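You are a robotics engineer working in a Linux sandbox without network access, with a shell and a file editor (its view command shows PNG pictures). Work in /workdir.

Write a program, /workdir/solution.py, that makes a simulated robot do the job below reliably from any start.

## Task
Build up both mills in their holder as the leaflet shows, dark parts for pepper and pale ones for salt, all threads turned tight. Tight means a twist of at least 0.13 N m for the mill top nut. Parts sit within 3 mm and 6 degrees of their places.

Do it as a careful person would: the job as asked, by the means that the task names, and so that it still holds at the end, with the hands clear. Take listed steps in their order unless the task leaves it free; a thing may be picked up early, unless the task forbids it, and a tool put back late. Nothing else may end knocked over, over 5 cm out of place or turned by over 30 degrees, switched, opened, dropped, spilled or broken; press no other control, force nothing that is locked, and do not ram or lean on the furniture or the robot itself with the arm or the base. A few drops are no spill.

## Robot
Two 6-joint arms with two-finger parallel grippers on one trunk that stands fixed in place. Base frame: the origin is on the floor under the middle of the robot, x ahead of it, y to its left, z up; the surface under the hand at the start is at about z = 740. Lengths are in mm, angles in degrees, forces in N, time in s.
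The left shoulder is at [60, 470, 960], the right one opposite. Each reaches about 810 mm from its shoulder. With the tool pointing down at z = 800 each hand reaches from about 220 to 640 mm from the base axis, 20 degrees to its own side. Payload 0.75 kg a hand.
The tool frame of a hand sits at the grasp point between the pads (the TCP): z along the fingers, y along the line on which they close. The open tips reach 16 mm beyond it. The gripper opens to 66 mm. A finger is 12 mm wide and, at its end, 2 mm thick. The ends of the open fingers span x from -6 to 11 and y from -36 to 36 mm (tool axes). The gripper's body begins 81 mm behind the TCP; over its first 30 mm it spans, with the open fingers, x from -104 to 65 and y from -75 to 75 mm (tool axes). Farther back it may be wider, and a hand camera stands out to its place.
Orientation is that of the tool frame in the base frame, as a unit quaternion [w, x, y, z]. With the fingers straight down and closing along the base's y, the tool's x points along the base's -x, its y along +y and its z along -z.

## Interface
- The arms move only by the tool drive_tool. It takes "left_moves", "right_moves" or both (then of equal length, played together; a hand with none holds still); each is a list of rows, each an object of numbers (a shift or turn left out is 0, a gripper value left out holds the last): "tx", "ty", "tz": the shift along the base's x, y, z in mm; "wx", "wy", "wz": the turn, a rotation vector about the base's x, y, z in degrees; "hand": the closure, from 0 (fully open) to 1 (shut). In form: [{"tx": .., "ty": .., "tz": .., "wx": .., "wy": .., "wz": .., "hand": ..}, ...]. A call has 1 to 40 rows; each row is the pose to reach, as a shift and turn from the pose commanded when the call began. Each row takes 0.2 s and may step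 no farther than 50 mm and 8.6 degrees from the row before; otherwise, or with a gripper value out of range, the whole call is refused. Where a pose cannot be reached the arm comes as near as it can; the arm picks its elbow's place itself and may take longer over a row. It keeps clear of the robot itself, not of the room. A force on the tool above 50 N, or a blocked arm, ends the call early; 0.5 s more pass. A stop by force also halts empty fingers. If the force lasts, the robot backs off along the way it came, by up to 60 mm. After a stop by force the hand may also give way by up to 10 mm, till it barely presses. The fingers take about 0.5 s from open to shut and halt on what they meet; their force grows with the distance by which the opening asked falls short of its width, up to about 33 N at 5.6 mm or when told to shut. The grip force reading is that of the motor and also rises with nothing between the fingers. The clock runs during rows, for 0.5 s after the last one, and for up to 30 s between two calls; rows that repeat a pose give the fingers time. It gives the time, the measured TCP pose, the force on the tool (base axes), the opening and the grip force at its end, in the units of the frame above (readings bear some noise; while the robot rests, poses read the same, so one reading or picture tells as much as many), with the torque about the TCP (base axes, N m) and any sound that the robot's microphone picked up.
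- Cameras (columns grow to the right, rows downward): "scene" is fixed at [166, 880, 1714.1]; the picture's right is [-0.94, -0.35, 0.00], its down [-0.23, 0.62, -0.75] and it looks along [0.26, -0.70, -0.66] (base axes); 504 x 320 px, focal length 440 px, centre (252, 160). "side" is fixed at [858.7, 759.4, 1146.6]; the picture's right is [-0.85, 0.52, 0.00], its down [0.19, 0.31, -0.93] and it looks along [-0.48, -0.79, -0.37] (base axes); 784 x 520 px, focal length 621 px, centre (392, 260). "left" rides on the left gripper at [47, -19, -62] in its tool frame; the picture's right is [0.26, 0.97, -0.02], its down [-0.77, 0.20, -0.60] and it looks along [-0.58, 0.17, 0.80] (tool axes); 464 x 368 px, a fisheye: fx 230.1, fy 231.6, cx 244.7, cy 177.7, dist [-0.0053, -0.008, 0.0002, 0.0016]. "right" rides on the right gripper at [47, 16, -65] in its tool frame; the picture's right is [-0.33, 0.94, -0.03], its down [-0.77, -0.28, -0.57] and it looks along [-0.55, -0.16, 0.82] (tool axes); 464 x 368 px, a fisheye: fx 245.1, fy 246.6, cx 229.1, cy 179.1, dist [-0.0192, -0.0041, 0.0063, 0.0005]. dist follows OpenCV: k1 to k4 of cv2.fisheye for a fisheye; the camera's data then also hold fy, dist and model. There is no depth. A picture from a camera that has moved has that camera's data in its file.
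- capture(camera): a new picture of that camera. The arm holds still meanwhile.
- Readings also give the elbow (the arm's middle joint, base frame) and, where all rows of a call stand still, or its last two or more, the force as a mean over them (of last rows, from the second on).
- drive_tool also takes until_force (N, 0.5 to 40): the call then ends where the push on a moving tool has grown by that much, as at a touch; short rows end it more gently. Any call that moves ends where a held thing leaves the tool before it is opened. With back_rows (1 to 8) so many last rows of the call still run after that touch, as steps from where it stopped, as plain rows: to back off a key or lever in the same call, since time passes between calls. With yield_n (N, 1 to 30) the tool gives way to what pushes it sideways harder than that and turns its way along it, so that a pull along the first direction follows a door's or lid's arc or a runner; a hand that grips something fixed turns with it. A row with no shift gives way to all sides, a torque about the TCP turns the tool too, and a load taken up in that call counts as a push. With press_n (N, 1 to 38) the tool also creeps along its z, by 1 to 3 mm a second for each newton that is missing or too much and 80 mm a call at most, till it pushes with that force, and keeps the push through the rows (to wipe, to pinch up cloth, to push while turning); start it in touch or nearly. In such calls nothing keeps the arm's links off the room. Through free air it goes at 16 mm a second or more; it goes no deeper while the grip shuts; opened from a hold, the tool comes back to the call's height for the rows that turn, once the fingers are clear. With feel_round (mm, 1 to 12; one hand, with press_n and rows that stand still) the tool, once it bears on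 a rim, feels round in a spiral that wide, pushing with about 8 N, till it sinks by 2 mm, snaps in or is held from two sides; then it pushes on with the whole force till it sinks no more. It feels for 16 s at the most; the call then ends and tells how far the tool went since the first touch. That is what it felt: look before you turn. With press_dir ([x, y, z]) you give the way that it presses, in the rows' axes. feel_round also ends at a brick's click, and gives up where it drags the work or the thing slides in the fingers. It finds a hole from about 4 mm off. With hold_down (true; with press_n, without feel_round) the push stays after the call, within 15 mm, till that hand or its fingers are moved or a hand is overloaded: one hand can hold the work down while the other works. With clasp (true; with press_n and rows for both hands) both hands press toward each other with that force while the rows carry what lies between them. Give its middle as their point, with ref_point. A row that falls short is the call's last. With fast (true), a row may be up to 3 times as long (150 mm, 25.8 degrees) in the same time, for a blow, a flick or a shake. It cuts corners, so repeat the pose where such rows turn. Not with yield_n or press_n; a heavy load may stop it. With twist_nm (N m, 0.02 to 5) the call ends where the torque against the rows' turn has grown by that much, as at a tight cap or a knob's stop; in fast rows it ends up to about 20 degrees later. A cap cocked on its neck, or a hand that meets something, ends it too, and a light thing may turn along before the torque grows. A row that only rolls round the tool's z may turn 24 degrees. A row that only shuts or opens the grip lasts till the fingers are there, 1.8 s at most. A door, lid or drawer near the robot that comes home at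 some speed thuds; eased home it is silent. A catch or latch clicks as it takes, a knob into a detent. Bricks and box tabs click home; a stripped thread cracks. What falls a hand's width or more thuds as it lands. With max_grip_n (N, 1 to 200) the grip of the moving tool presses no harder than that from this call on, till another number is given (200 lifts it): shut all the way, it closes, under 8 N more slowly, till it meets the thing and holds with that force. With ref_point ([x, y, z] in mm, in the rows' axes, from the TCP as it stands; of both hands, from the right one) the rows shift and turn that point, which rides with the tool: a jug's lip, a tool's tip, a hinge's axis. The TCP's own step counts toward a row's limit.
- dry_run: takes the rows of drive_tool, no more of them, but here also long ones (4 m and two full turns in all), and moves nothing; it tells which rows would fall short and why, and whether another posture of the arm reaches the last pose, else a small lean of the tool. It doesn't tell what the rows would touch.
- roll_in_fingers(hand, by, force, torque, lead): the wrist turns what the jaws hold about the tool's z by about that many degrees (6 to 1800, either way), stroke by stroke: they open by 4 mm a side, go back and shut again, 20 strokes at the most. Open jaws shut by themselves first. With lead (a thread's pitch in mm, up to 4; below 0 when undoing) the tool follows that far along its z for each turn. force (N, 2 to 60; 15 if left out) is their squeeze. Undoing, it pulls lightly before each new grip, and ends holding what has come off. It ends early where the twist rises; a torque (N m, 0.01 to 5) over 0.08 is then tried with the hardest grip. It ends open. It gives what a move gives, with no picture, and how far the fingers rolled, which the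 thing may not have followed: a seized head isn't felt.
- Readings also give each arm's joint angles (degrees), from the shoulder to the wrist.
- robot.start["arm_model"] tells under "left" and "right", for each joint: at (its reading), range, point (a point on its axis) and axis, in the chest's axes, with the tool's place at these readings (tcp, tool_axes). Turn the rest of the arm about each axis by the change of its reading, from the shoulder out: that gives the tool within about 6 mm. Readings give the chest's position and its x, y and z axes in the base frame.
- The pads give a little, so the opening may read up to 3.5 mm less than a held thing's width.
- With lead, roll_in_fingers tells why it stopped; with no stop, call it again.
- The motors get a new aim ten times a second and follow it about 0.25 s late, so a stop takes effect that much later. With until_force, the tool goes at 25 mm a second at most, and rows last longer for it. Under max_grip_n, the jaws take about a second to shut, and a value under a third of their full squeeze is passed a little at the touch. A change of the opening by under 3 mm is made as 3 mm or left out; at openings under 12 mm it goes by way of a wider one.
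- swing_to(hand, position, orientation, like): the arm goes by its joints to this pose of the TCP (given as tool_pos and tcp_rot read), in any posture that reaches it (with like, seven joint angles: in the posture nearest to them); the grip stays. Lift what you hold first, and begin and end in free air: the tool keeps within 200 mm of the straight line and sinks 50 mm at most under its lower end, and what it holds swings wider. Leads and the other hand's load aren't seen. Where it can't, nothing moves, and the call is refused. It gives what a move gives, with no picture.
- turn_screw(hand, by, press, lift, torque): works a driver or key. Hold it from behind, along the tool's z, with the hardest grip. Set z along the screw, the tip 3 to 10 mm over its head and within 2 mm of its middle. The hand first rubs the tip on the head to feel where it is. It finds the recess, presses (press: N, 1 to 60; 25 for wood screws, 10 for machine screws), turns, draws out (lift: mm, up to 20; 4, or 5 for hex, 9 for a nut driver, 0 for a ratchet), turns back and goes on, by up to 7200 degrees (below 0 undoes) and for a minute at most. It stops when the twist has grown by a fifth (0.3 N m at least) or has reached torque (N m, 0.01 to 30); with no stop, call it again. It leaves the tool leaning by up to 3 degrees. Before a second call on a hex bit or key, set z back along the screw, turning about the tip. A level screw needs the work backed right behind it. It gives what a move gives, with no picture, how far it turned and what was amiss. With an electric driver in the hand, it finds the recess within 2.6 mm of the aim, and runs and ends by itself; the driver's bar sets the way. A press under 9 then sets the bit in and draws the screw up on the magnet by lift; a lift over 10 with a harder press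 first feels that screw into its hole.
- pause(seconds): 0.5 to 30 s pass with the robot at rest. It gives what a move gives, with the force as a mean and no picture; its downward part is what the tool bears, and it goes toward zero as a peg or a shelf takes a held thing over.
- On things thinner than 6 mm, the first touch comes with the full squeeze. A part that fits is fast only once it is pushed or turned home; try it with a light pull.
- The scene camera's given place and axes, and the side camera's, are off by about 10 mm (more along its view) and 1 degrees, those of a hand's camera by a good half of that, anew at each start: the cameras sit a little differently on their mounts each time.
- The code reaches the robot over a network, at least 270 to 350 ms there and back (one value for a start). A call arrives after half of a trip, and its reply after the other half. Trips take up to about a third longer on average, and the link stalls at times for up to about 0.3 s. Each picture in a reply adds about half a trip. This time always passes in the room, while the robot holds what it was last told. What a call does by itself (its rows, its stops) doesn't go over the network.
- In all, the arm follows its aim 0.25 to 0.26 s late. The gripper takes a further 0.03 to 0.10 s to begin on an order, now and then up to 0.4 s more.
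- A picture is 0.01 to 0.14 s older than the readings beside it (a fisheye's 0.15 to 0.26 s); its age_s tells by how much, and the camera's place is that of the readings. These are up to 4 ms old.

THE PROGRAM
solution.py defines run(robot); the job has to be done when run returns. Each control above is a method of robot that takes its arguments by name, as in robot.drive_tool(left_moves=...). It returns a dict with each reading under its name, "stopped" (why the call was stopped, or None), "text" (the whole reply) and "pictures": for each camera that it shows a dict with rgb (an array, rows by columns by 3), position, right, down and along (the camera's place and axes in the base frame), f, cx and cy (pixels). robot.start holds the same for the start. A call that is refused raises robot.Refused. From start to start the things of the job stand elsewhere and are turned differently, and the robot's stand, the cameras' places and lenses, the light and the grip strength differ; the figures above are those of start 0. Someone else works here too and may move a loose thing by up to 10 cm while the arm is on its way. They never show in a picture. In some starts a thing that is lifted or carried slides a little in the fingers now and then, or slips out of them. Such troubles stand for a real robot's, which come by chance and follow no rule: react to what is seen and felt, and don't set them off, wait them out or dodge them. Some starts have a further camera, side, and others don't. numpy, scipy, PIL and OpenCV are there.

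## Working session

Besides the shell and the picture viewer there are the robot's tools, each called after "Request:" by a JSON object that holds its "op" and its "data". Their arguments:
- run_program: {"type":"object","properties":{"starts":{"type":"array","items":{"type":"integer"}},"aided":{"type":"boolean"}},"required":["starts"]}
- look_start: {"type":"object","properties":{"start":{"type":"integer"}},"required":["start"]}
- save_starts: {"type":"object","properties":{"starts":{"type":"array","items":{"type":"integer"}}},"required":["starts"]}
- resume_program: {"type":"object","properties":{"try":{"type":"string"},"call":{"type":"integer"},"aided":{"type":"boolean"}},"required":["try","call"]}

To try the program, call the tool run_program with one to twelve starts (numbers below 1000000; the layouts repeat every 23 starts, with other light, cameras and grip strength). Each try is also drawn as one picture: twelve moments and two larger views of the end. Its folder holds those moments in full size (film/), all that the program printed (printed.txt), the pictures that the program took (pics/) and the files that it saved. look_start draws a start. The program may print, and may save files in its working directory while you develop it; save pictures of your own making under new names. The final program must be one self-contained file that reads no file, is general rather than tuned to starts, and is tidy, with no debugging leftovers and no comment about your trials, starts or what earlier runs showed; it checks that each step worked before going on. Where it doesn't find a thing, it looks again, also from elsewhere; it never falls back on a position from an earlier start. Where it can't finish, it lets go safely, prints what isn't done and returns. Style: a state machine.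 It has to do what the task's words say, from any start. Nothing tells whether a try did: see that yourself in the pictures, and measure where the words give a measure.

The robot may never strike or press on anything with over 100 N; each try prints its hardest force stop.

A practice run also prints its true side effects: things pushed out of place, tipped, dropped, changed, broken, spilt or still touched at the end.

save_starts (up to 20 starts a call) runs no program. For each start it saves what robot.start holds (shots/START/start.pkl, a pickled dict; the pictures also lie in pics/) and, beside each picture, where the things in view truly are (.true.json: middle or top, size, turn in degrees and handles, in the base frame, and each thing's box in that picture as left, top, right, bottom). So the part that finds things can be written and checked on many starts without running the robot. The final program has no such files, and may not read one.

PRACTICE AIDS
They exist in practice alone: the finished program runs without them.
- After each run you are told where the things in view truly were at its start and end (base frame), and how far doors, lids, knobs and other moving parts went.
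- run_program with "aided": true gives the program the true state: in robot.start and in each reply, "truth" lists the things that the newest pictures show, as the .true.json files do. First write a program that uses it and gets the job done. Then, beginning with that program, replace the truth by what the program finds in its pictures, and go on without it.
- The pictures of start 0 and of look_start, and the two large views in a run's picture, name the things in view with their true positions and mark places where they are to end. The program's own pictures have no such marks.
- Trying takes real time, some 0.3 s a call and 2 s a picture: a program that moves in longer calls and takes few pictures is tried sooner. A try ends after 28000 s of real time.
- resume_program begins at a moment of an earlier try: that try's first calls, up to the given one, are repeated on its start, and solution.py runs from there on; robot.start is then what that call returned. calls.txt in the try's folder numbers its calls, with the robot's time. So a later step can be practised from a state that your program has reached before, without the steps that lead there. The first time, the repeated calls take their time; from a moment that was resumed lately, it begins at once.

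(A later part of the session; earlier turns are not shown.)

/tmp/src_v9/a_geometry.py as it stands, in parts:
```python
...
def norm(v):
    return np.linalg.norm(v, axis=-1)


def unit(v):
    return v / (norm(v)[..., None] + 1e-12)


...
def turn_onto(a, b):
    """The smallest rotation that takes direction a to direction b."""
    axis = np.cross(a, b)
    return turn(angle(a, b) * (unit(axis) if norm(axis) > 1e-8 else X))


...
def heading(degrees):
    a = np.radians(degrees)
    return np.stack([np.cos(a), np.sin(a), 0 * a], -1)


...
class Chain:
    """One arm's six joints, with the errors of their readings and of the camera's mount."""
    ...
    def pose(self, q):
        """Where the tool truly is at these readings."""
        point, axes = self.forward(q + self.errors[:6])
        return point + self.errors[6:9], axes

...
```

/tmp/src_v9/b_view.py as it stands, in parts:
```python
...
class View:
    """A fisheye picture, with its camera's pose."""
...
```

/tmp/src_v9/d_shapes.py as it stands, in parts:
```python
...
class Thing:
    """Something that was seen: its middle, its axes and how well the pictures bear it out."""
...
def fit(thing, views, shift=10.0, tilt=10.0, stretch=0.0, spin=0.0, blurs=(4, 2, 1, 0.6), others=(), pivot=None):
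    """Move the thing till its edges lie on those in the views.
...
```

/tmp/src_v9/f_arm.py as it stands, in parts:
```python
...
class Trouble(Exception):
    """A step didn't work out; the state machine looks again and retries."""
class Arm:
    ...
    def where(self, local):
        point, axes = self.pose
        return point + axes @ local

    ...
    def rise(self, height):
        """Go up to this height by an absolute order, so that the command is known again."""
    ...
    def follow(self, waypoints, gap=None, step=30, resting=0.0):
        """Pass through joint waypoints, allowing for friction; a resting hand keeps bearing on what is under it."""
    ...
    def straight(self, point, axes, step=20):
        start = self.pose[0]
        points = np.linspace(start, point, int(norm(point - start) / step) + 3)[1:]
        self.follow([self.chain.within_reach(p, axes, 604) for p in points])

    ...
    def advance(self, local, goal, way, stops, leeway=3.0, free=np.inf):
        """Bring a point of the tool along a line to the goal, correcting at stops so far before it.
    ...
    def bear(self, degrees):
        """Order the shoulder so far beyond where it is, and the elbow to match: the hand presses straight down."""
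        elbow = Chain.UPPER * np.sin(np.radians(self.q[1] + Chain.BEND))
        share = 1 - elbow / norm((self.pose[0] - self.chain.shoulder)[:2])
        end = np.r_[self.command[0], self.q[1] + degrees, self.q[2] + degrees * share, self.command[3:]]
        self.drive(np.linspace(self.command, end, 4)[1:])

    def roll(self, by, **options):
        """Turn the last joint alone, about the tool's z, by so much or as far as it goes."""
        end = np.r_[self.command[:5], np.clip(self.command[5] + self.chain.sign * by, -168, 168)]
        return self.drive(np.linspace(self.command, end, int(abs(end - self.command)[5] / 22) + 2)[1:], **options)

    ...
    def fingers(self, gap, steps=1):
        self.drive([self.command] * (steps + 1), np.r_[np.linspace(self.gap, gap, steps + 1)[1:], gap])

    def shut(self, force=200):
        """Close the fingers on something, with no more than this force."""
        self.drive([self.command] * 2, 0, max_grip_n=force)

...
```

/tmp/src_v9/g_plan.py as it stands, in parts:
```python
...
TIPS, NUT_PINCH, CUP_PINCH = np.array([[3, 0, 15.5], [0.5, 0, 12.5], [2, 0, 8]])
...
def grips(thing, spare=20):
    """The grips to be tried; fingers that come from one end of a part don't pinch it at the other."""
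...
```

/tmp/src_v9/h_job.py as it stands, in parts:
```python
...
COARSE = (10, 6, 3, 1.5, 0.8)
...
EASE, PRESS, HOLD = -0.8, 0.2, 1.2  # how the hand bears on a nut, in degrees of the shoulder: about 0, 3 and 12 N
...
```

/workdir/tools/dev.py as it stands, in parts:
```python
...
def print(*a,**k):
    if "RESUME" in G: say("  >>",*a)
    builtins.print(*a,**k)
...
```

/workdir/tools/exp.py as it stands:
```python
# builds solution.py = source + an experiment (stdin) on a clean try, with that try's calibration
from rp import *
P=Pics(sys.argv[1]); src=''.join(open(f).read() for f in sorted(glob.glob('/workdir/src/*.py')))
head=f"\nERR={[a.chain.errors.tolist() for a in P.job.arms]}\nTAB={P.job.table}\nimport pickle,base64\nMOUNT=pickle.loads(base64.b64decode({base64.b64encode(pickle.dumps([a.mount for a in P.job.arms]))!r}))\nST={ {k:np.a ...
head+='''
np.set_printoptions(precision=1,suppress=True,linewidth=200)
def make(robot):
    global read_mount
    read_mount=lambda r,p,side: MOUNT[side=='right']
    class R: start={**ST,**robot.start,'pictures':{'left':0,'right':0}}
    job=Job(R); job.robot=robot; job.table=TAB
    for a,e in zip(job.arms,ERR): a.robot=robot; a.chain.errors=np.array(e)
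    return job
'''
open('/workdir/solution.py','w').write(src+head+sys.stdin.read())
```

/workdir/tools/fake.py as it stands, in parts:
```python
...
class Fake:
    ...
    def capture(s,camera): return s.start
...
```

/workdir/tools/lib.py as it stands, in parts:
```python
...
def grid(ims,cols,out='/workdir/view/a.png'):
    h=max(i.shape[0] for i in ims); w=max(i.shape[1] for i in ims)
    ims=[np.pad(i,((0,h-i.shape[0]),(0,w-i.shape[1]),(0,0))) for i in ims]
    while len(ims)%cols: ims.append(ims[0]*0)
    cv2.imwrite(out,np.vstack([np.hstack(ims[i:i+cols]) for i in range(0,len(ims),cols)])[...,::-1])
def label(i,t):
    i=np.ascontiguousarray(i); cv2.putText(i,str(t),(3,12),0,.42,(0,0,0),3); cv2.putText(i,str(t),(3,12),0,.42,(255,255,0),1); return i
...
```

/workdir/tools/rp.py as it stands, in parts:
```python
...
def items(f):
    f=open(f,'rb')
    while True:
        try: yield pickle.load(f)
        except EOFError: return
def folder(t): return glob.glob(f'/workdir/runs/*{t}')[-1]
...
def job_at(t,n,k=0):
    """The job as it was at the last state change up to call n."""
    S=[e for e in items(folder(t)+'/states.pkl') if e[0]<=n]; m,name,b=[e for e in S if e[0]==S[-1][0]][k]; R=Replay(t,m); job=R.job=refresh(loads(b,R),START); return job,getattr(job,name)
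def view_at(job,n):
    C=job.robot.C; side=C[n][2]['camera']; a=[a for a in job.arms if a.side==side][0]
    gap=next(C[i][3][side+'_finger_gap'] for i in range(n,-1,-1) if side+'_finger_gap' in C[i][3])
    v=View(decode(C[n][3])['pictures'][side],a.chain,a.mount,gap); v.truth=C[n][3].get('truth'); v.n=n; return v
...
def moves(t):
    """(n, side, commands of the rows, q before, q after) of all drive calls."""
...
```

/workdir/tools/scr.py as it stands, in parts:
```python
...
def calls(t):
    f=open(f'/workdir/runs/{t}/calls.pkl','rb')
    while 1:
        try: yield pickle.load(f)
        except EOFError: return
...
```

```bash
cd /workdir; tools/py <<'E'
np.set_printoptions(precision=2)
t='048_start19'; M=moves(t); job,_=job_at(t,1100); C=job.robot.C; ch=job.arms[1].chain
for n,side,cs,q0,q1 in M:
    if side=='right' and (n in(960,962,965,971,973,975,978,985,987,988,989,990) or 1093<=n<=1104 or n in(1115,1125) or 1137<=n<=1153):
        r=C[n][3]; p,A=ch.pose(q1); print(n,'q',q1[:5].round(1),'lag',(q1-cs[-1])[:5],'p',(p+A@NUT_PINCH).round(1),'t',np.degrees(A[:2,2]).round(1),r['right_finger_gap'],r['right_contact_force'])
ims=[label(view_at(job,n).rgb[::-1,::-1][100:,80:400],n) for n in (977,994,1001,1026,1098,1154)]
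grid(ims,3)
E
```

```text
960 q [23.  43.6 40.6  0.2 97. ] lag [ 0.34  1.14 -0.47 -0.13  0.42] p [ 562.8 -255.7  953.1] t [ 0.3 -0. ] 43.5 [-19.3, -8.2, -5.6]
965 q [25.3 63.4 38.1  0.5 80.8] lag [ 0.12  0.99 -1.42  0.15  0.81] p [ 585.9 -219.2  767.7] t [-0.8 -0.2] 43.5 [4.5, 2.7, 3.1]
971 q [25.2 63.8 33.4  0.5 84.6] lag [ 0.    4.33 -2.95  0.09  1.9 ] p [ 592.3 -217.6  788.2] t [-0.3  0. ] 22.1 [2.1, 0.3, -6.7]
973 q [55.4 41.  53.1  0.7 87.5] lag [-0.07  2.77 -1.26  0.05  0.7 ] p [362.1 -24.9 912.7] t [-0.3  0.1] 22.1 [12.6, 19.2, 0.4]
978 q [63.3 33.5 64.7  1.6 84.5] lag [ 0.05  0.82  0.12 -0.21  0.45] p [279.4 -15.3 921.1] t [-1.7 -0.6] 22.1 [-6.5, -13.2, -1.1]
985 q [63.3 34.5 65.6  1.9 83.6] lag [ 0.01  0.88 -1.02  0.08  0.51] p [278.4 -16.4 907.4] t [-2.4 -1.3] 22.1 [0.6, 2.7, 4.7]
987 q [63.2 34.5 66.4  1.9 82.7] lag [-0.09  0.68 -0.76  0.08  0.35] p [279.1 -17.  903.9] t [-2.3 -1.2] 22.1 [0.7, 2.3, 5.0]
988 q [63.2 34.7 65.9  1.9 82.8] lag [-0.09  0.04 -0.57  0.08  0.41] p [279.8 -15.4 904.1] t [-2.3 -1. ] 22.1 [-5.5, -11.1, 8.1]
989 q [63.2 34.7 65.9  1.9 82.8] lag [-0.09  0.04 -0.57  0.08  0.41] p [279.8 -15.4 904.1] t [-2.3 -1. ] 22.4 [-2.4, -4.9, 9.1]
990 q [63.2 35.2 65.6  2.  83. ] lag [-0.02  0.5  -0.92  0.19  0.64] p [278.8 -14.5 901.8] t [-2.5 -1.3] 22.4 [-6.3, -11.5, 5.1]
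1093 q [63.6 35.5 67.1  1.4 81.3] lag [-0.1   0.97 -1.01  0.24  0.59] p [277.5 -15.5 890.6] t [-2.  -1.8] 22.4 [-1.2, -1.8, 3.4]
1094 q [63.6 35.6 67.   1.4 81.4] lag [-0.12  1.06 -1.16  0.29  0.77] p [277.5 -15.6 890.6] t [-2.1 -1.9] 22.4 [-3.7, -5.5, 2.1]
1095 q [63.6 35.9 66.4  1.3 81.2] lag [-0.07  1.08 -0.11  0.2   0.57] p [278.8 -12.8 890.8] t [-1.8 -1.5] 22.4 [-7.3, -12.8, -0.1]
1096 q [63.6 36.  66.   1.4 81.1] lag [-0.13  1.16 -0.5   0.26  0.47] p [280. -11. 892.] t [-1.7 -1.1] 37.7 [-6.7, -14.5, -1.4]
1097 q [63.5 36.3 65.6  1.1 81.2] lag [-0.17  1.46 -0.91 -0.04  0.51] p [282.2 -10.3 891.3] t [-1.4 -1.1] 37.7 [0.5, 0.9, 1.9]
1099 q [63.6 36.6 65.4  1.1 84.2] lag [-0.19  1.08 -0.02 -0.02  0.06] p [277.  -19.3 890.7] t [-2.7 -3.8] 37.7 [-5.4, -13.6, -2.3]
1100 q [63.6 36.6 63.4  1.2 85.8] lag [-0.23  1.5  -0.89  0.08  0.86] p [278.1 -16.5 900.2] t [-2.7 -3.6] 37.7 [-5.3, -13.0, -2.8]
1101 q [63.6 36.6 63.4  1.2 85.8] lag [-0.22  1.49 -0.94  0.08  0.82] p [278.1 -16.5 900.2] t [-2.7 -3.6] 37.7 [-5.8, -11.8, -2.1]
1102 q [63.6 36.6 63.4  1.3 85.5] lag [-0.23  1.47 -0.93  0.13  0.5 ] p [278.5 -15.4 900.2] t [-2.6 -3.3] 22.4 [-3.0, -4.8, 0.4]
1103 q [63.6 37.2 62.5  1.2 85.6] lag [-0.22  0.4  -1.08  0.08  0.61] p [280.1 -12.4 899.6] t [-2.5 -3.1] 22.4 [-5.3, -10.8, 7.9]
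1104 q [63.6 37.3 62.3  1.2 85.5] lag [-0.21  0.5  -1.28  0.06  0.51] p [280.6 -11.4 899.8] t [-2.4 -2.9] 22.4 [3.1, 6.4, 10.9]
1115 q [63.6 37.4 62.4  1.1 85.5] lag [-0.16  0.64 -1.19 -0.06  0.44] p [280.5 -12.4 898.1] t [-2.3 -3.1] 22.4 [2.0, 3.5, 9.2]
1125 q [63.8 37.5 62.4  1.1 85.7] lag [ 0.01  0.73 -1.15 -0.08  0.63] p [278.1 -12.6 897.2] t [-2.4 -3.4] 22.4 [-1.8, -4.2, 5.3]
1137 q [63.8 37.7 62.2  1.2 85.7] lag [ 0.03  0.92 -1.31  0.03  0.63] p [278.  -11.1 896.1] t [-2.5 -3.4] 22.4 [0.8, 1.9, 6.3]
1138 q [63.8 37.7 62.3  1.3 85.6] lag [-0.02  0.87 -1.2   0.13  0.57] p [278.  -11.2 896.1] t [-2.6 -3.3] 22.4 [-2.1, -1.8, 4.3]
1139 q [63.7 37.8 62.2  1.3 85.9] lag [-0.05  0.96 -1.34  0.19  0.83] p [277.9 -11.7 896. ] t [-2.8 -3.5] 22.1 [-5.1, -9.8, 3.1]
1140 q [63.7 38.3 61.3  1.2 85.8] lag [-0.14 -0.62 -1.52  0.1   0.78] p [280.4  -9.  895. ] t [-2.6 -3.2] 22.1 [-5.2, -11.1, 17.3]
1141 q [63.7 38.4 61.3  1.2 85.8] lag [-0.13 -0.52 -1.61  0.1   0.78] p [280.6  -8.7 894.5] t [-2.6 -3.2] 22.1 [-0.2, -1.3, 20.2]
1142 q [63.7 38.5 61.2  1.2 85.8] lag [-0.14 -0.5  -1.64  0.1   0.8 ] p [280.7  -8.7 894.5] t [-2.6 -3.3] 22.1 [0.0, -0.3, 19.0]
1143 q [63.7 38.5 61.1  1.1 85.9] lag [-0.09 -0.44 -1.77  0.    0.91] p [280.6  -8.5 894.6] t [-2.5 -3.3] 22.1 [-0.4, -1.3, 18.8]
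1144 q [63.6 38.7 61.3  1.3 85.8] lag [-0.16 -0.25 -1.59  0.13  0.76] p [280.6  -9.1 892. ] t [-2.7 -3.5] 21.8 [-2.8, -6.5, 14.8]
1145 q [63.7 38.9 61.2  1.  85.8] lag [-0.14 -0.1  -1.68 -0.1   0.81] p [281.2  -9.3 891.2] t [-2.5 -3.7] 21.1 [-3.1, -7.0, 14.6]
1146 q [63.6 39.6 59.8  1.2 86.4] lag [-0.19  0.58 -1.51  0.03  1.39] p [282.7  -6.3 891.2] t [-2.6 -3.6] 20.7 [-4.6, -8.9, 11.1]
1147 q [63.6 39.7 59.7  1.1 86.4] lag [-0.18  0.63 -1.61 -0.01  1.34] p [283.   -5.7 891.2] t [-2.6 -3.5] 21.1 [-6.2, -13.1, 8.6]
1148 q [63.7 39.7 59.7  1.2 85.8] lag [-0.1   0.63 -1.6   0.02  0.77] p [283.2  -3.5 891.1] t [-2.3 -3. ] 21.1 [1.9, 4.8, 10.1]
1149 q [63.7 39.7 59.6  1.2 85.8] lag [-0.11  0.66 -1.66  0.03  0.8 ] p [283.3  -3.4 891.1] t [-2.3 -3. ] 20.7 [5.2, 10.9, 13.6]
1150 q [63.7 40.2 58.6  1.2 86. ] lag [-0.07 -0.66 -1.63  0.07  0.98] p [284.3  -0.4 891.1] t [-2.3 -2.7] 20.7 [-7.1, -13.6, 17.2]
1151 q [63.8 40.9 57.4  1.2 86.1] lag [-0.02  1.41 -0.77  0.08  1.06] p [285.8   3.8 891.5] t [-2.  -2.3] 20.7 [-8.3, -17.0, 0.2]
1152 q [63.7 40.8 57.5  1.3 85.8] lag [-0.1   1.4  -0.74  0.2   0.74] p [286.5   4.6 891.5] t [-2.  -1.9] 37.7 [-0.4, -3.0, 0.5]
1153 q [63.6 40.8 57.2  1.4 85.6] lag [-0.15  1.4  -1.04  0.22  0.56] p [287.9   6.2 892.9] t [-1.8 -1.5] 37.7 [3.6, 5.9, 3.1]
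```

View /workdir/view/a.png

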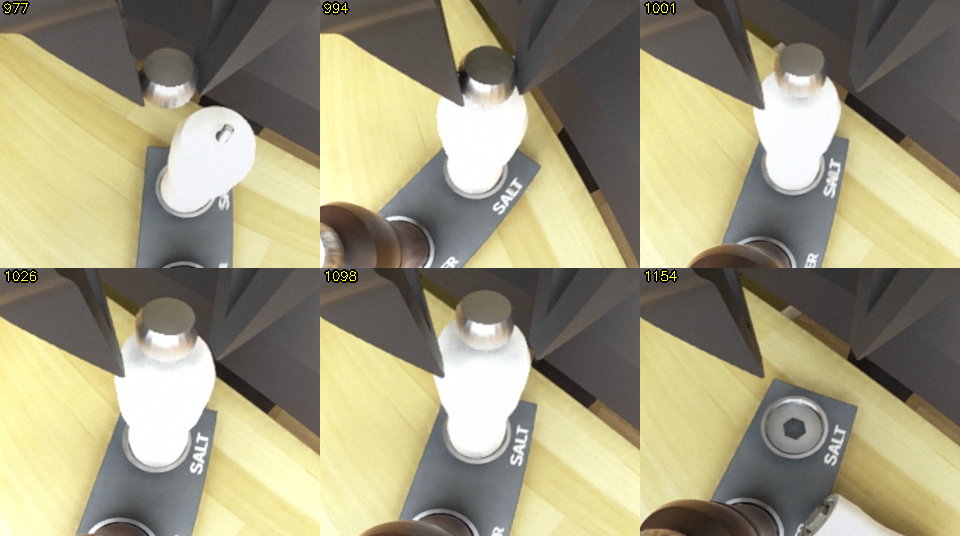

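```bash
cd /workdir; tools/py <<'E'
np.set_printoptions(precision=1)
for d in sorted(glob.glob('/workdir/runs/04[128]_*')):
    t=d[14:]; M=moves(t); o=t
    for sd in('left','right'):
        L=np.array([np.r_[n,(q1-cs[-1])[1:3]] for n,side,cs,q0,q1 in M if side==sd and q1[2]>45 and abs(cs[-1]-cs[0])[:3].max()>2])
        o+=f' | {sd[0]} '+' '.join('%.1f'%np.median(c[:,2]) for c in np.array_split(L,8))
    print(o)
t='048_start19'; M=moves(t); ch=Chain('right')
print(*[f'{n}:{(q1-cs[-1])[2]:.1f}' for n,side,cs,q0,q1 in M if side=='right' and q1[2]>45 and abs(cs[-1]-cs[0])[:3].max()>4])
print([(n,kw['hand']) for n,name,kw,r in items(folder(t)+'/calls.pkl') if name=='swing_to' and n<1150])
E
```

```text
041_start3 | l 0.1 0.5 0.3 0.2 0.0 0.3 0.3 0.0 | r 0.2 0.2 0.3 0.1 0.4 0.4 0.5 0.5
041_start31 | l 0.5 0.5 0.4 0.2 0.3 0.5 0.5 0.6 | r 0.1 0.2 0.5 0.3 0.2 0.3 0.4 0.2
041_start32 | l 0.3 0.4 0.3 0.1 0.1 0.4 0.2 0.2 | r 0.2 -0.1 0.6 0.2 0.1 0.6 0.2 0.7
041_start35 | l 0.2 0.4 0.2 0.6 0.5 0.3 0.7 0.1 | r 0.1 0.0 0.2 0.4 0.2 0.2 0.3 0.5
041_start37 | l 0.3 0.5 0.3 -0.1 0.1 0.4 -0.1 0.2 | r 0.1 -0.1 0.3 0.4 0.1 0.6 0.2 0.7
041_start44 | l 0.6 0.4 0.2 0.3 0.4 0.3 0.7 0.3 | r 0.2 0.5 0.7 0.3 0.4 0.5 0.4 0.4
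042_start28 | l 0.2 0.6 0.4 0.5 0.3 0.4 0.2 0.3 | r 0.4 -0.0 0.2 0.3 0.5 0.3 0.3 0.8
042_start29 | l 0.6 0.1 0.3 0.5 0.4 0.4 0.6 0.9 | r 0.3 0.1 0.3 0.2 0.4 0.6 0.8 0.5
042_start34 | l 0.6 0.3 0.5 0.9 0.7 0.8 1.0 0.5 | r 0.3 0.1 0.3 0.2 0.4 0.5 0.5 0.9
042_start36 | l 0.4 0.4 0.2 0.1 0.3 0.4 0.3 0.3 | r 0.0 0.5 0.6 0.5 0.4 0.4 0.5 0.9
042_start40 | l 0.2 0.6 0.4 0.7 0.3 0.2 0.6 0.4 | r 0.1 0.4 0.5 0.3 0.3 0.3 0.3 0.6
042_start46 | l 0.6 0.3 0.3 0.5 0.0 0.6 0.2 0.4 | r 0.2 -0.1 0.1 0.4 0.2 0.7 0.5 0.6
042_start50 | l 0.1 0.1 0.5 0.7 0.3 0.6 0.4 0.5 | r 0.1 -0.2 0.5 0.6 0.3 0.2 0.6 0.5
048_start100 | l 0.3 0.4 0.5 0.3 0.4 0.5 0.3 0.5 | r 0.1 0.2 0.5 0.4 0.2 0.1 0.3 0.3
048_start101 | l 0.2 0.5 0.4 0.1 0.4 0.5 0.7 0.7 | r 0.3 -0.3 0.2 0.1 0.1 0.2 0.3 0.5
048_start105 | l 0.2 0.5 0.4 0.3 0.5 0.4 0.3 0.6 | r 0.1 0.3 0.8 0.3 0.1 0.1 -0.0 0.3
048_start106 | l 0.2 0.4 0.5 0.4 0.4 0.3 0.4 0.3 | r 0.3 0.0 0.3 0.2 0.3 -0.1 0.8 0.1
048_start19 | l 0.3 0.2 0.2 0.4 0.5 0.3 0.2 0.4 | r -0.0 0.4 0.3 0.4 -0.4 0.2 0.3 0.2
048_start23 | l 0.3 0.3 0.5 0.4 0.1 0.2 0.4 0.8 | r -0.0 0.3 0.3 0.4 0.6 0.3 0.5 0.4
048_start27 | l 0.1 0.5 0.5 0.2 0.6 0.4 0.3 0.6 | r 0.0 0.3 0.2 0.6 0.6 0.6 0.1 0.5
048_start6 | l 0.1 0.3 0.4 0.3 0.4 0.1 0.6 0.9 | r 0.2 0.4 0.2 0.2 0.4 0.3 0.7 0.6
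4:0.1 36:0.6 38:1.2 40:1.2 46:-0.1 47:0.3 49:-0.0 51:0.2 53:-0.5 57:-0.1 59:1.6 61:0.7 63:1.6 65:-0.2 66:-0.2 67:0.8 68:-0.2 76:0.2 77:-0.2 78:-0.5 89:0.7 90:0.6 92:0.9 94:1.3 95:0.0 97:0.4 105:0.7 107:0.3 112:0.6 123:1.0 124:0.4 125:0.0 129:-0.2 130:0.1 214:0.3 227:0.2 235:1.0 236:1.7 237:0.3 239:0.8 247:0.3 249:-0.0 250:0.2 251:0.0 253:0.3 255:0.8 277:0.2 278:0.1 281:0.1 283:0.2 284:0.3 342:0.1 343:0.2 345:0.7 353:0.5 355:1.0 356:0.0 358:-0.1 360:0.8 383:1.1 384:0.3 387:0.4 389:0.5 390:0.3 392:0.3 400:1.2 402:1.1 404:0.7 406:0.5 437:1.0 438:0.3 440:0.8 442:-0.0 443:0.6 499:0.1 501:0.4 510:0.9 514:-0.0 546:0.8 548:0.6 550:0.7 552:0.6 556:0.1 557:-0.1 559:-0.0 561:2.0 563:-0.1 565:0.7 567:0.5 569:0.2 571:0.0 573:0.9 575:-0.3 576:-0.2 622:-0.2 625:0.3 633:0.6 635:0.7 636:0.4 638:-0.3 640:0.1 659:-0.4 664:0.4 665:-0.2 667:0.4 675:0.8 699:1.4 700:0.1 704:-0.0 705:-0.1 961:-1.7 973:-1.3 974:-0.9 976:-0.5 978:0.1 1011:-0.4 1046:-0.6 1156:-1.1 1157:-1.1 1158:-0.6 1160:-0.4 1164:-0.8 1199:0.8 1201:1.2 1203:1.4 1205:0.0 1209:-0.2 1210:0.2 1212:-0.5 1214:0.8 1216:-0.0 1218:0.9 1220:0.0 1222:0.8 1224:-0.0 1226:1.2 1228:0.1 1229:0.1 1230:1.3 1233:0.7 1238:0.2 1270:0.7 1272:0.5 1274:0.6 1276:1.6 1280:-0.0 1281:0.2 1283:0.5 1287:0.4 1291:-0.0 1293:1.3 1295:0.0 1297:1.0 1299:-0.2 1300:-0.3 1301:1.1 1302:0.2 1304:0.3 1309:-0.0 1341:1.1 1343:1.2 1345:0.6 1351:-0.1 1352:0.0 1354:-0.3 1356:2.0 1358:0.1 1360:0.8 1362:-0.1 1364:0.1 1366:-0.4 1368:1.3 1370:-0.1 1371:0.2 1372:1.1 1373:0.9 1380:-0.0 1412:1.0 1414:1.4 1416:1.0 1422:0.1 1423:-0.0 1425:-0.2 1427:0.7 1429:0.4 1431:1.0 1433:-0.4 1435:0.8 1437:-0.4 1439:0.0 1441:-0.2 1442:-0.2 1443:1.3 1444:0.4 1446:0.6 1451:0.2 1483:0.8 1485:0.4 1487:0.8 1491:-0.6 1493:-0.0 1494:0.0 1496:-0.0 1498:2.2 1500:0.5 1504:0.1 1506:1.0 1508:2.1 1510:1.8 1512:-0.3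 1513:-0.1
[(1, 'left'), (3, 'right'), (511, 'left'), (513, 'right'), (839, 'left')]
```

```bash
cd /workdir; tools/py <<'E'
np.set_printoptions(precision=2)
t='048_start19'; M=moves(t); C={c[0]:c for c in items(folder(t)+'/calls.pkl')}
for n,side,cs,q0,q1 in M:
    if side=='right' and (698<=n<=963 or 1164<=n<=1199): print(n,len(cs),'cmd',cs[-1].round(1),'min q2 %.0f q4 %.0f'%(cs[:,2].min(),cs[:,4].min()),'lag',q1-cs[-1],C[n][3]['text'].split('time_s')[0][:260].replace('\n',' '))
import collections
K=collections.Counter()
for d in sorted(glob.glob('/workdir/runs/04[128]_*')):
    for n,name,kw,r in items(d+'/calls.pkl'):
        if name=='drive_tool': K[''.join(c for c in r['text'].split('time_s')[0][:200] if not c.isdigit())]+=1
for k,v in K.most_common(8): print(v,repr(k))
E
```

```text
698 3 cmd [58.1 46.4 51.5  0.7 71.5  3.2] min q2 51 q4 71 lag [-0.01  0.5  -0.04  0.09  0.16 -0.14] 
699 8 cmd [58.  41.5 47.6  0.8 77.7  3. ] min q2 48 q4 71 lag [ 0.02  2.15  1.41  0.13 -0.63  0.03] 
700 8 cmd [56.4 29.5 77.3  1.5 49.   2.5] min q2 44 q4 49 lag [ 0.04  0.41  0.13  0.21 -0.11 -0.37] 
702 6 cmd [59.9 28.6 76.9 -0.5 49.2  7.1] min q2 77 q4 49 lag [-0.05  1.26  0.54  0.18  0.18 -0.07] 
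704 21 cmd [ 33.2  -9.8 110.6  -0.1  72.2   1.2] min q2 74 q4 49 lag [ 0.1   1.38 -0.01 -0.02 -0.52 -0.07] 
705 9 cmd [ 24.4 -21.5 122.2   0.   78.2  -0.6] min q2 111 q4 72 lag [ 0.3   0.8  -0.13 -0.1  -0.05  0.02] 
960 21 cmd [  22.7   42.5   41.1    0.3   96.5 -124.3] min q2 41 q4 78 lag [ 0.34  1.14 -0.47 -0.13  0.42  0.17] 
961 10 cmd [  22.5   51.3   51.     0.4   78.5 -137.2] min q2 33 q4 78 lag [ 0.18  1.22 -1.66  0.1   1.05 -0.14] 
963 7 cmd [  25.2   59.9   38.5    0.4   81.1 -134.5] min q2 38 q4 78 lag [ 0.09  1.91 -1.62  0.05  1.25 -0.19] 
1164 21 cmd [ 28.3 -18.7 120.4  -0.   75.2   0. ] min q2 99 q4 45 lag [ 0.59  1.81 -0.76 -0.32 -0.19  0.21] 
1165 5 cmd [ 24.4 -21.5 122.2  -0.   78.2  -0.6] min q2 120 q4 75 lag [ 0.82  1.15 -0.17 -0.33 -0.32  0.35] 
1167 3 cmd [ 24.3 -21.8 122.7   0.2  78.3  -0.7] min q2 122 q4 78 lag [ 0.37  0.77  0.24 -0.25 -0.43  0.36] 
1199 11 cmd [ 44.5  -4.8 115.5 -29.5  79.7 -31.6] min q2 116 q4 78 lag [-0.07  0.12  0.81  0.47 -0.03  0.09] 
20528 ''
```

```bash
cd /workdir; ls shots | tr '\n' ' '; tools/lg 048_start23 700 996 "check|measure|likeness| held " | grep -A60 "thread 12" | cut -c1-215 | head -62
```

```text
0 1 10 101 105 106 11 12 13 14 16 17 18 19 2 20 21 22 23 24 25 26 27 28 3 38 5 6 7 8 9 754 thread 12
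 adv 764 False (-0.2 0.2 10.7) (-0.2 -0.8 8.4) (-0.1 -0.7 6.5) (0.1 -0.2 4.0) (0.3 -0.3 2.3) (-0.1 -0.7 -0.7) (-0.0 -0.5 -1.8) (0.3 -0.2 -2.6) (1.4 1.2 -2.6)
 bear 0.2 [1.9 1.6 0.] F 10.2 gap 22.1 [170.0]
 adv 769 True (0.3 0.4 1.0) (0.3 0.4 1.3)
771 nut_has_caught head [354.8 -24. 873.8] mv [1.5 0.8 -0.] tilt 1.3 m 0.26 tf [-1.8 1. 1.2] tilt 1
773 nut_has_caught head [354. -23.5 873.8] mv [0.7 1.2 0.] tilt 1.3 m 0.27 tf [-2. 1.5 1.2] tilt 1
 caught True
774 regrip 12
 bear -0.8 [-0. 0.1 -0.4] F -2.6 gap 21.1 [170.0]
778 regrip nut [354.3 -25. 905.2] mv [-1.7 -2.8 5.1] tilt 0.0 m 0.34 tf [-3.3 -0. 0.8] tilt 0
 adv 781 True (-0.8 -0.7 -4.7) (-1.0 -1.2 -0.3) (-0.8 -1.1 0.1)
 bear 0.2 [-0.1 -0.1 -1.3] F 6.7 gap 23.0 [170.0]
783 screw 12
784 regrip 12
 bear -0.8 [-0.2 -0.8 0.1] F 2.1 gap 21.1 [170.0]
790 regrip nut [354.5 -24.7 906.] mv [0.2 0.3 0.8] tilt 0.0 m 0.43 tf [-3.5 -0.3 0.] tilt 0
 adv 796 True (0.0 0.8 19.9) (-0.2 -0.8 14.7) (-0.1 -0.4 8.5) (-0.3 -0.5 2.1) (-0.2 -0.3 1.2) (-0.3 -0.4 -1.9)
 bear 0.2 [0.3 -0.1 -3.] F 4.6 gap 22.9 [170.0]
798 screw 12
799 regrip 12
 bear -0.8 [-0.1 -0.4 0.1] F 0.1 gap 21.0 [170.0]
803 regrip nut [354.5 -24.8 903.9] mv [-0. -0.1 -2.1] tilt 0.0 m 0.32 tf [-3.5 -0.2 1.1] tilt 0
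 adv 806 True (-0.4 -0.8 -3.2) (-0.2 -0.6 -2.9) (0.1 -0.1 -0.2)
 bear 0.2 [-0.3 -0.3 -2.4] F 5.0 gap 22.9 [170.0]
808 screw 12
809 regrip 12
 bear -0.8 [0. -0.1 0.] F 3.6 gap 21.1 [170.0]
815 regrip nut [354.6 -25. 903.8] mv [0.1 -0.2 -0.1] tilt 0.0 m 0.43 tf [-3.6 -0. 0.2] tilt 0
 adv 820 True (0.1 0.2 14.2) (-0.3 -0.2 6.9) (-0.0 0.5 3.6) (-0.3 0.1 -0.2) (-0.3 0.1 -0.3)
 bear 0.2 [-0.5 -0.4 -0.8] F 8.7 gap 22.8 [170.0]
822 screw 12
823 regrip 12
 bear -0.8 [-0.1 -0.3 -0.] F 0.7 gap 21.0 [170.0]
827 regrip nut [354.5 -24.7 902.6] mv [-0.2 0.3 -1.2] tilt 0.0 m 0.34 tf [-3.5 -0.3 0.4] tilt 0
 adv 830 True (-1.4 -2.3 -3.9) (0.8 -0.6 -0.7) (0.8 -0.6 -0.7)
 bear 0.2 [-0.1 -0.1 -0.1] F 7.4 gap 22.8 [170.0]
832 run_down 12
 twists 5 2 4 2 2 3 0 3 1 4 3 5 9 3 3 -1 6 3 5 5 7 4 1 3 1 3 7 1 5 8 5 6 2 2 6 7 3 2 gap 21.1
870 regrip 12
 bear -0.8 [-0.1 -0.1 0.] F 1.2 gap 21.1 [170.0]
874 regrip nut [354.5 -24.8 902.1] mv [-0. -0.1 -0.5] tilt 0.0 m 0.35 tf [-3.5 -0.2 -0.1] tilt 0
 adv 877 True (-1.4 -2.1 -3.9) (-0.3 -0.4 0.8) (-0.3 -0.4 0.8)
 bear 0.2 [-0.5 -0.6 -2.3] F 4.1 gap 22.8 [170.0]
879 run_down 12
 twists 3 0 3 5 2 3 8 4 6 1 6 3 5 4 4 5 5 7 4 7 6 6 4 1 6 2 1 4 2 6 6 6 4 0 7 4 2 6 gap 21.1
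917 regrip 12
 bear -0.8 [-0.1 -0.3 0.] F -0.4 gap 21.1 [170.0]
923 regrip nut [354.5 -25. 901.8] mv [0.1 -0.2 -0.3] tilt 0.0 m 0.41 tf [-3.5 0. 0.2] tilt 0
 adv 928 True (0.9 0.8 17.1) (-0.6 -1.0 5.5) (-0.8 -1.1 1.0) (-0.6 -0.7 -2.4) (-1.0 -1.4 -3.0)
 bear 0.2 [-0. -0. -1.1] F 9.2 gap 22.8 [170.0]
930 run_down 12
 twists 1 1 5 8 4 3 3 5 8 7 5 8 8 5 6 4 8 12 gap 21.2
948 tighten 12
 bear 1.2 [-0.3 -0.3 -0.1] F 13.4 gap 20.8 [170.0]
 bear 0.2 [0.2 0.1 0.1] F 6.2 gap 20.8 [170.0]
 twists 8 10 10 9 8 10 10 9 13 7 5 10 gap 21.1
964 run_down 12
 twists 7 4 12 16 gap 21.2
968 tighten 12
 bear 1.2 [0.1 0.2 -0.1] F 17.7 gap 20.9 [170.0]
 >> pepper nut: tight, the wrist read 0.27 N m
```

```bash
cd /workdir/tools; cat > /tmp/e1.py <<'E'
def run(robot):
    job=make(robot); arm=job.arm=job.arms[SIDE]; sd=arm.side
    nut=Thing('nut',NUT,np.eye(3),SCALE); grip=next(iter(grips(nut)))
    arm.rise(arm.pose[0][2]+25)
    def look():
        r=robot.capture(camera=sd); v=View(r['pictures'][sd],arm.chain,arm.mount,arm.gap); T=r.get('truth') or []
        near=lambda k: min([t for t in T if k in t['name']],key=lambda t:norm((t['centre']-arm.pose[0])[:2]),default={'centre':[0,0,0],'yaw':0})
        h,n,s=near('holder'),near('nut'),near('grinder shaft')
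        return v,"H %d %d y%d N %d %d %d t%d y%d S y%d"%(*h['centre'][:2],h['yaw'],*n['centre'],n.get('tilt',0),n['yaw'],s['yaw'])
    def take(tilt,d,depth,force,press):
        nonlocal nut
        A=arm.pose[1]; A=turn_onto(A[:,2],unit(-Z+np.radians(tilt)*heading(d)))@A; P=np.array([.5,0,depth])
        arm.straight(nut.at(grip.height)+22*Z-A@P,A,8)
        v,s=look(); nut=fit(Thing('nut',nut.middle,np.eye(3),nut.scale),[v],(5,5,1.5),0,blurs=(14,)+COARSE)
        if nut.margin<.15: raise Trouble('lost '+s)
        pinch=nut.at(grip.height)
        arm.advance(P,pinch,-Z,np.r_[np.arange(0,(arm.where(P)-pinch)[2],7)[:0:-1],2,1,.5,0],9)
        arm.shut(force); g=arm.gap; at=arm.where(P)
        if press is not None: arm.bear(press)
        print(f'z{depth} f{force} p{press} tilt',np.degrees(arm.pose[1][:2,2]),'err',at-pinch,'bear',arm.where(P)-at,'gap',g,arm.gap,s)
        return P,at
    def drop(press):
        nonlocal nut
        if press is not None: arm.bear(EASE)
        arm.fingers(grip.width+14); v,s=look(); print('      free',s)
        nut=fit(Thing('nut',nut.middle,np.eye(3),nut.scale),[v],(7,7,1),0,blurs=(30,20,14)+COARSE)
        p,A=arm.pose; arm.straight(p+22*Z,A,8)
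    way=1
    for tilt,d,depth,force,press in TRIALS:
        P,at=take(tilt,d,depth,force,press); arm.roll(360*way); way=-way
        print('      rolled',arm.where(P)-at,'gap',arm.gap,look()[1],end=''); drop(press)
    for depth,force,press in ENDS:
        arm.roll(-360); P,at=take(0,0,depth,force,press); T=[0,0]
        while arm.can_roll and sum(T[-2:])<20: arm.roll(9); T.append(round(100*arm.twist))
        print('     ',*T[-6:],'q %.0f'%arm.q[5],look()[1])
        for k in range(7):
            if not arm.can_roll or sum(T[-2:])>60: break
            for _ in range(3): arm.roll(3); T.append(round(100*arm.twist))
            print('     ',*T[-3:],'q %.0f'%arm.q[5],arm.where(P)-at,arm.gap,look()[1])
        arm.follow([arm.q]); drop(None)
E
(echo "SIDE=1;NUT=[354.5,-24.7,902.6];SCALE=.975;TRIALS=[(2,30,12.5,13,None),(2,210,12.5,20,None),(2,30,12.5,20,.2),(2,210,8,13,None),(4,30,8,20,.2),(4,210,8,200,.2),(4,30,5,20,.2)];ENDS=[(8,200,.2),(8,200,.2),(12.5,200,.2)]"; cat /tmp/e1.py) | python3 exp.py 048_start23
```

```text
(no output)
```

Request:
{"op": "resume_program", "data": {"try": "048_start23", "call": 827, "aided": true}}

```text
start 23: the program ran to its end; ended at 1745 s after 256 calls; force stops 0; side effects: the hand isn't clear of mills knob salt; picture: runs/049_start23/film.png
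truly, at the start (base frame, mm): mill holder middle [540.0, -108.0, 754.0], turned 165.0 degrees; pepper grinder shaft middle [628.0, 99.0, 821.0], turned -120.0 degrees; pepper grinder ring middle [652.0, 339.0, 747.0], turned 70.0 degrees; mill spring middle [560.0, 320.0, 753.0], turned -175.0 degrees; pepper mill body middle [623.0, 160.0, 796.0], turned 171.0 degrees; shaft guide middle [497.0, 309.0, 748.0], turned -5.0 degrees; pepper mill head middle [532.0, -421.0, 764.0], turned 67.0 degrees; salt grinder shaft middle [608.0, -264.0, 821.0], turned -167.0 degrees; salt grinder ring middle [412.0, -219.0, 747.0], turned -142.0 degrees; mill spring middle [661.0, -253.0, 753.0], turned 31.0 degrees; salt mill body middle [521.0, -325.0, 796.0], turned 31.0 degrees; shaft guide middle [620.0, -449.0, 752.0], turned 134.0 degrees; salt mill head middle [531.0, 159.0, 764.0], turned 104.0 degrees; mill top nut middle [443.0, 285.0, 749.0], turned 145.0 degrees; mill top nut middle [480.0, -268.0, 756.0], turned -58.0 degrees; parts board middle [539.0, -334.0, 750.0], turned -86.0 degrees
truly, at the end (base frame, mm): mill holder middle [302.0, -12.0, 754.0], turned 170.0 degrees; pepper grinder shaft middle [351.0, -25.0, 828.0], turned 105.0 degrees; pepper grinder ring middle [351.0, -25.0, 768.0], turned 2.0 degrees; mill spring middle [250.0, -7.0, 787.0], turned 140.0 degrees; pepper mill body middle [351.0, -26.0, 809.0], turned 128.0 degrees; shaft guide middle [351.0, -25.0, 861.0], turned -6.0 degrees; pepper mill head middle [351.0, -25.0, 875.0], turned -26.0 degrees; salt grinder shaft middle [251.0, -7.0, 828.0], turned -10.0 degrees; salt grinder ring middle [251.0, -8.0, 768.0], turned -47.0 degrees; mill spring middle [351.0, -24.0, 787.0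], turned 92.0 degrees; salt mill body middle [251.0, -7.0, 809.0], turned 126.0 degrees; shaft guide middle [251.0, -7.0, 861.0], turned -100.0 degrees; salt mill head middle [251.0, -7.0, 875.0], turned 65.0 degrees; mill top nut middle [443.0, 285.0, 749.0], turned 145.0 degrees; mill top nut middle [351.0, -25.0, 901.0], turned 62.0 degrees; parts board middle [564.0, 173.0, 750.0], turned -97.0 degrees
25 903 t0 y-109 S y116
      rolled [-0.6 -0.6 -3.1] gap 22.1 H 302 -11 y170 N 351 -25 902 t0 y-79 S y112      free H 302 -11 y170 N 351 -25 902 t0 y-79 S y112
z8 f13 pNone tilt [-1.6 -0.7] err [ 0.1 -1.5 -3.2] bear [0. 0. 0.] gap 21.1 21.1 H 302 -11 y170 N 351 -25 902 t0 y-79 S y112
      rolled [ 1.4 -0.3 -0.1] gap 21.1 H 302 -11 y170 N 352 -26 903 t1 y-98 S y116      free H 302 -11 y170 N 351 -25 903 t0 y-98 S y116
z8 f20 p0.2 tilt [3.6 2.2] err [ 1.3  0.4 -1.8] bear [ 0.4  0.3 -0.2] gap 21.0 21.0 H 302 -11 y170 N 351 -25 903 t0 y-98 S y116
      rolled [-1.1 -1.5 -3.3] gap 21.0 H 302 -11 y170 N 351 -27 903 t1 y-70 S y105      free H 302 -11 y170 N 352 -26 902 t1 y-70 S y105
z8 f200 p0.2 tilt [-3.8 -2.7] err [-0.7 -1.9 -2.6] bear [-0.7 -0.5 -0.1] gap 20.9 20.9 H 302 -11 y170 N 352 -26 902 t1 y-70 S y105
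      rolled [-0.3 -2.2 -1.1] gap 20.6 H 302 -11 y170 N 351 -29 903 t2 y-97 S y115      free H 302 -11 y170 N 352 -25 903 t0 y-97 S y115
z5 f20 p0.2 tilt [3.2 1.7] err [-0.8 -1.4 -2.5] bear [ 0.2  0.3 -0.3] gap 20.8 20.8 H 302 -11 y170 N 352 -25 903 t0 y-97 S y115
      rolled [ 0.2 -1.7  0.1] gap 21.0 H 302 -11 y170 N 351 -27 903 t1 y-70 S y105      free H 302 -11 y170 N 352 -26 902 t0 y-70 S y105
z8 f200 p0.2 tilt [-0.   0.1] err [-1.1 -2.1 -1.4] bear [ 0.   1.  -0.4] gap 22.2 22.2 H 302 -11 y170 N 352 -26 902 t0 y-70 S y105
      4 7 2 10 5 6 q 167 H 302 -11 y170 N 350 -26 902 t1 y-24 S y105
      free H 302 -11 y170 N 351 -26 902 t1 y-23 S y106
z8 f200 p0.2 tilt [ 0.1 -0.1] err [-0.5 -1.1 -0.7] bear [ 0.5  0.8 -0.4] gap 22.3 22.2 H 302 -11 y170 N 351 -26 902 t1 y-23 S y106
      6 1 4 9 6 15 q 110 H 302 -11 y170 N 350 -25 901 t1 y77 S y104
      15 17 22 q 118 [-0.6  0.9 -3.5] 20.6 H 302 -11 y170 N 350 -25 901 t1 y69 S y104
      23 23 25 q 127 [-0.4  0.3 -3.4] 20.6 H 302 -11 y170 N 350 -25 901 t1 y60 S y104
      39 39 42 q 136 [-0.8  0.3 -3.7] 21.2 H 302 -12 y170 N 350 -27 901 t1 y59 S y102
      free H 302 -12 y170 N 350 -26 901 t0 y62 S y105
z12.5 f200 p0.2 tilt [ 0.2 -0. ] err [ 1.  -0.1 -2. ] bear [-0.1 -0.2 -0.1] gap 22.4 22.4 H 302 -12 y170 N 350 -26 901 t0 y62 S y105
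      0 0 13 17 q -152 H 302 -12 y170 N 351 -25 901 t0 y61 S y104
      23 16 23 q -143 [-0.8 -0.1 -1.9] 21.7 H 302 -12 y170 N 351 -25 901 t0 y60 S y103
      18 17 24 q -134 [-0.3 -0.3 -2.6] 22.0 H 302 -12 y170 N 351 -25 901 t0 y60 S y103
      33 36 29 q -126 [-0.2 -1.1 -2.8] 22.2 H 302 -12 y170 N 350 -25 901 t1 y60 S y103
      free H 302 -12 y170 N 351 -25 901 t0 y62 S y105
```

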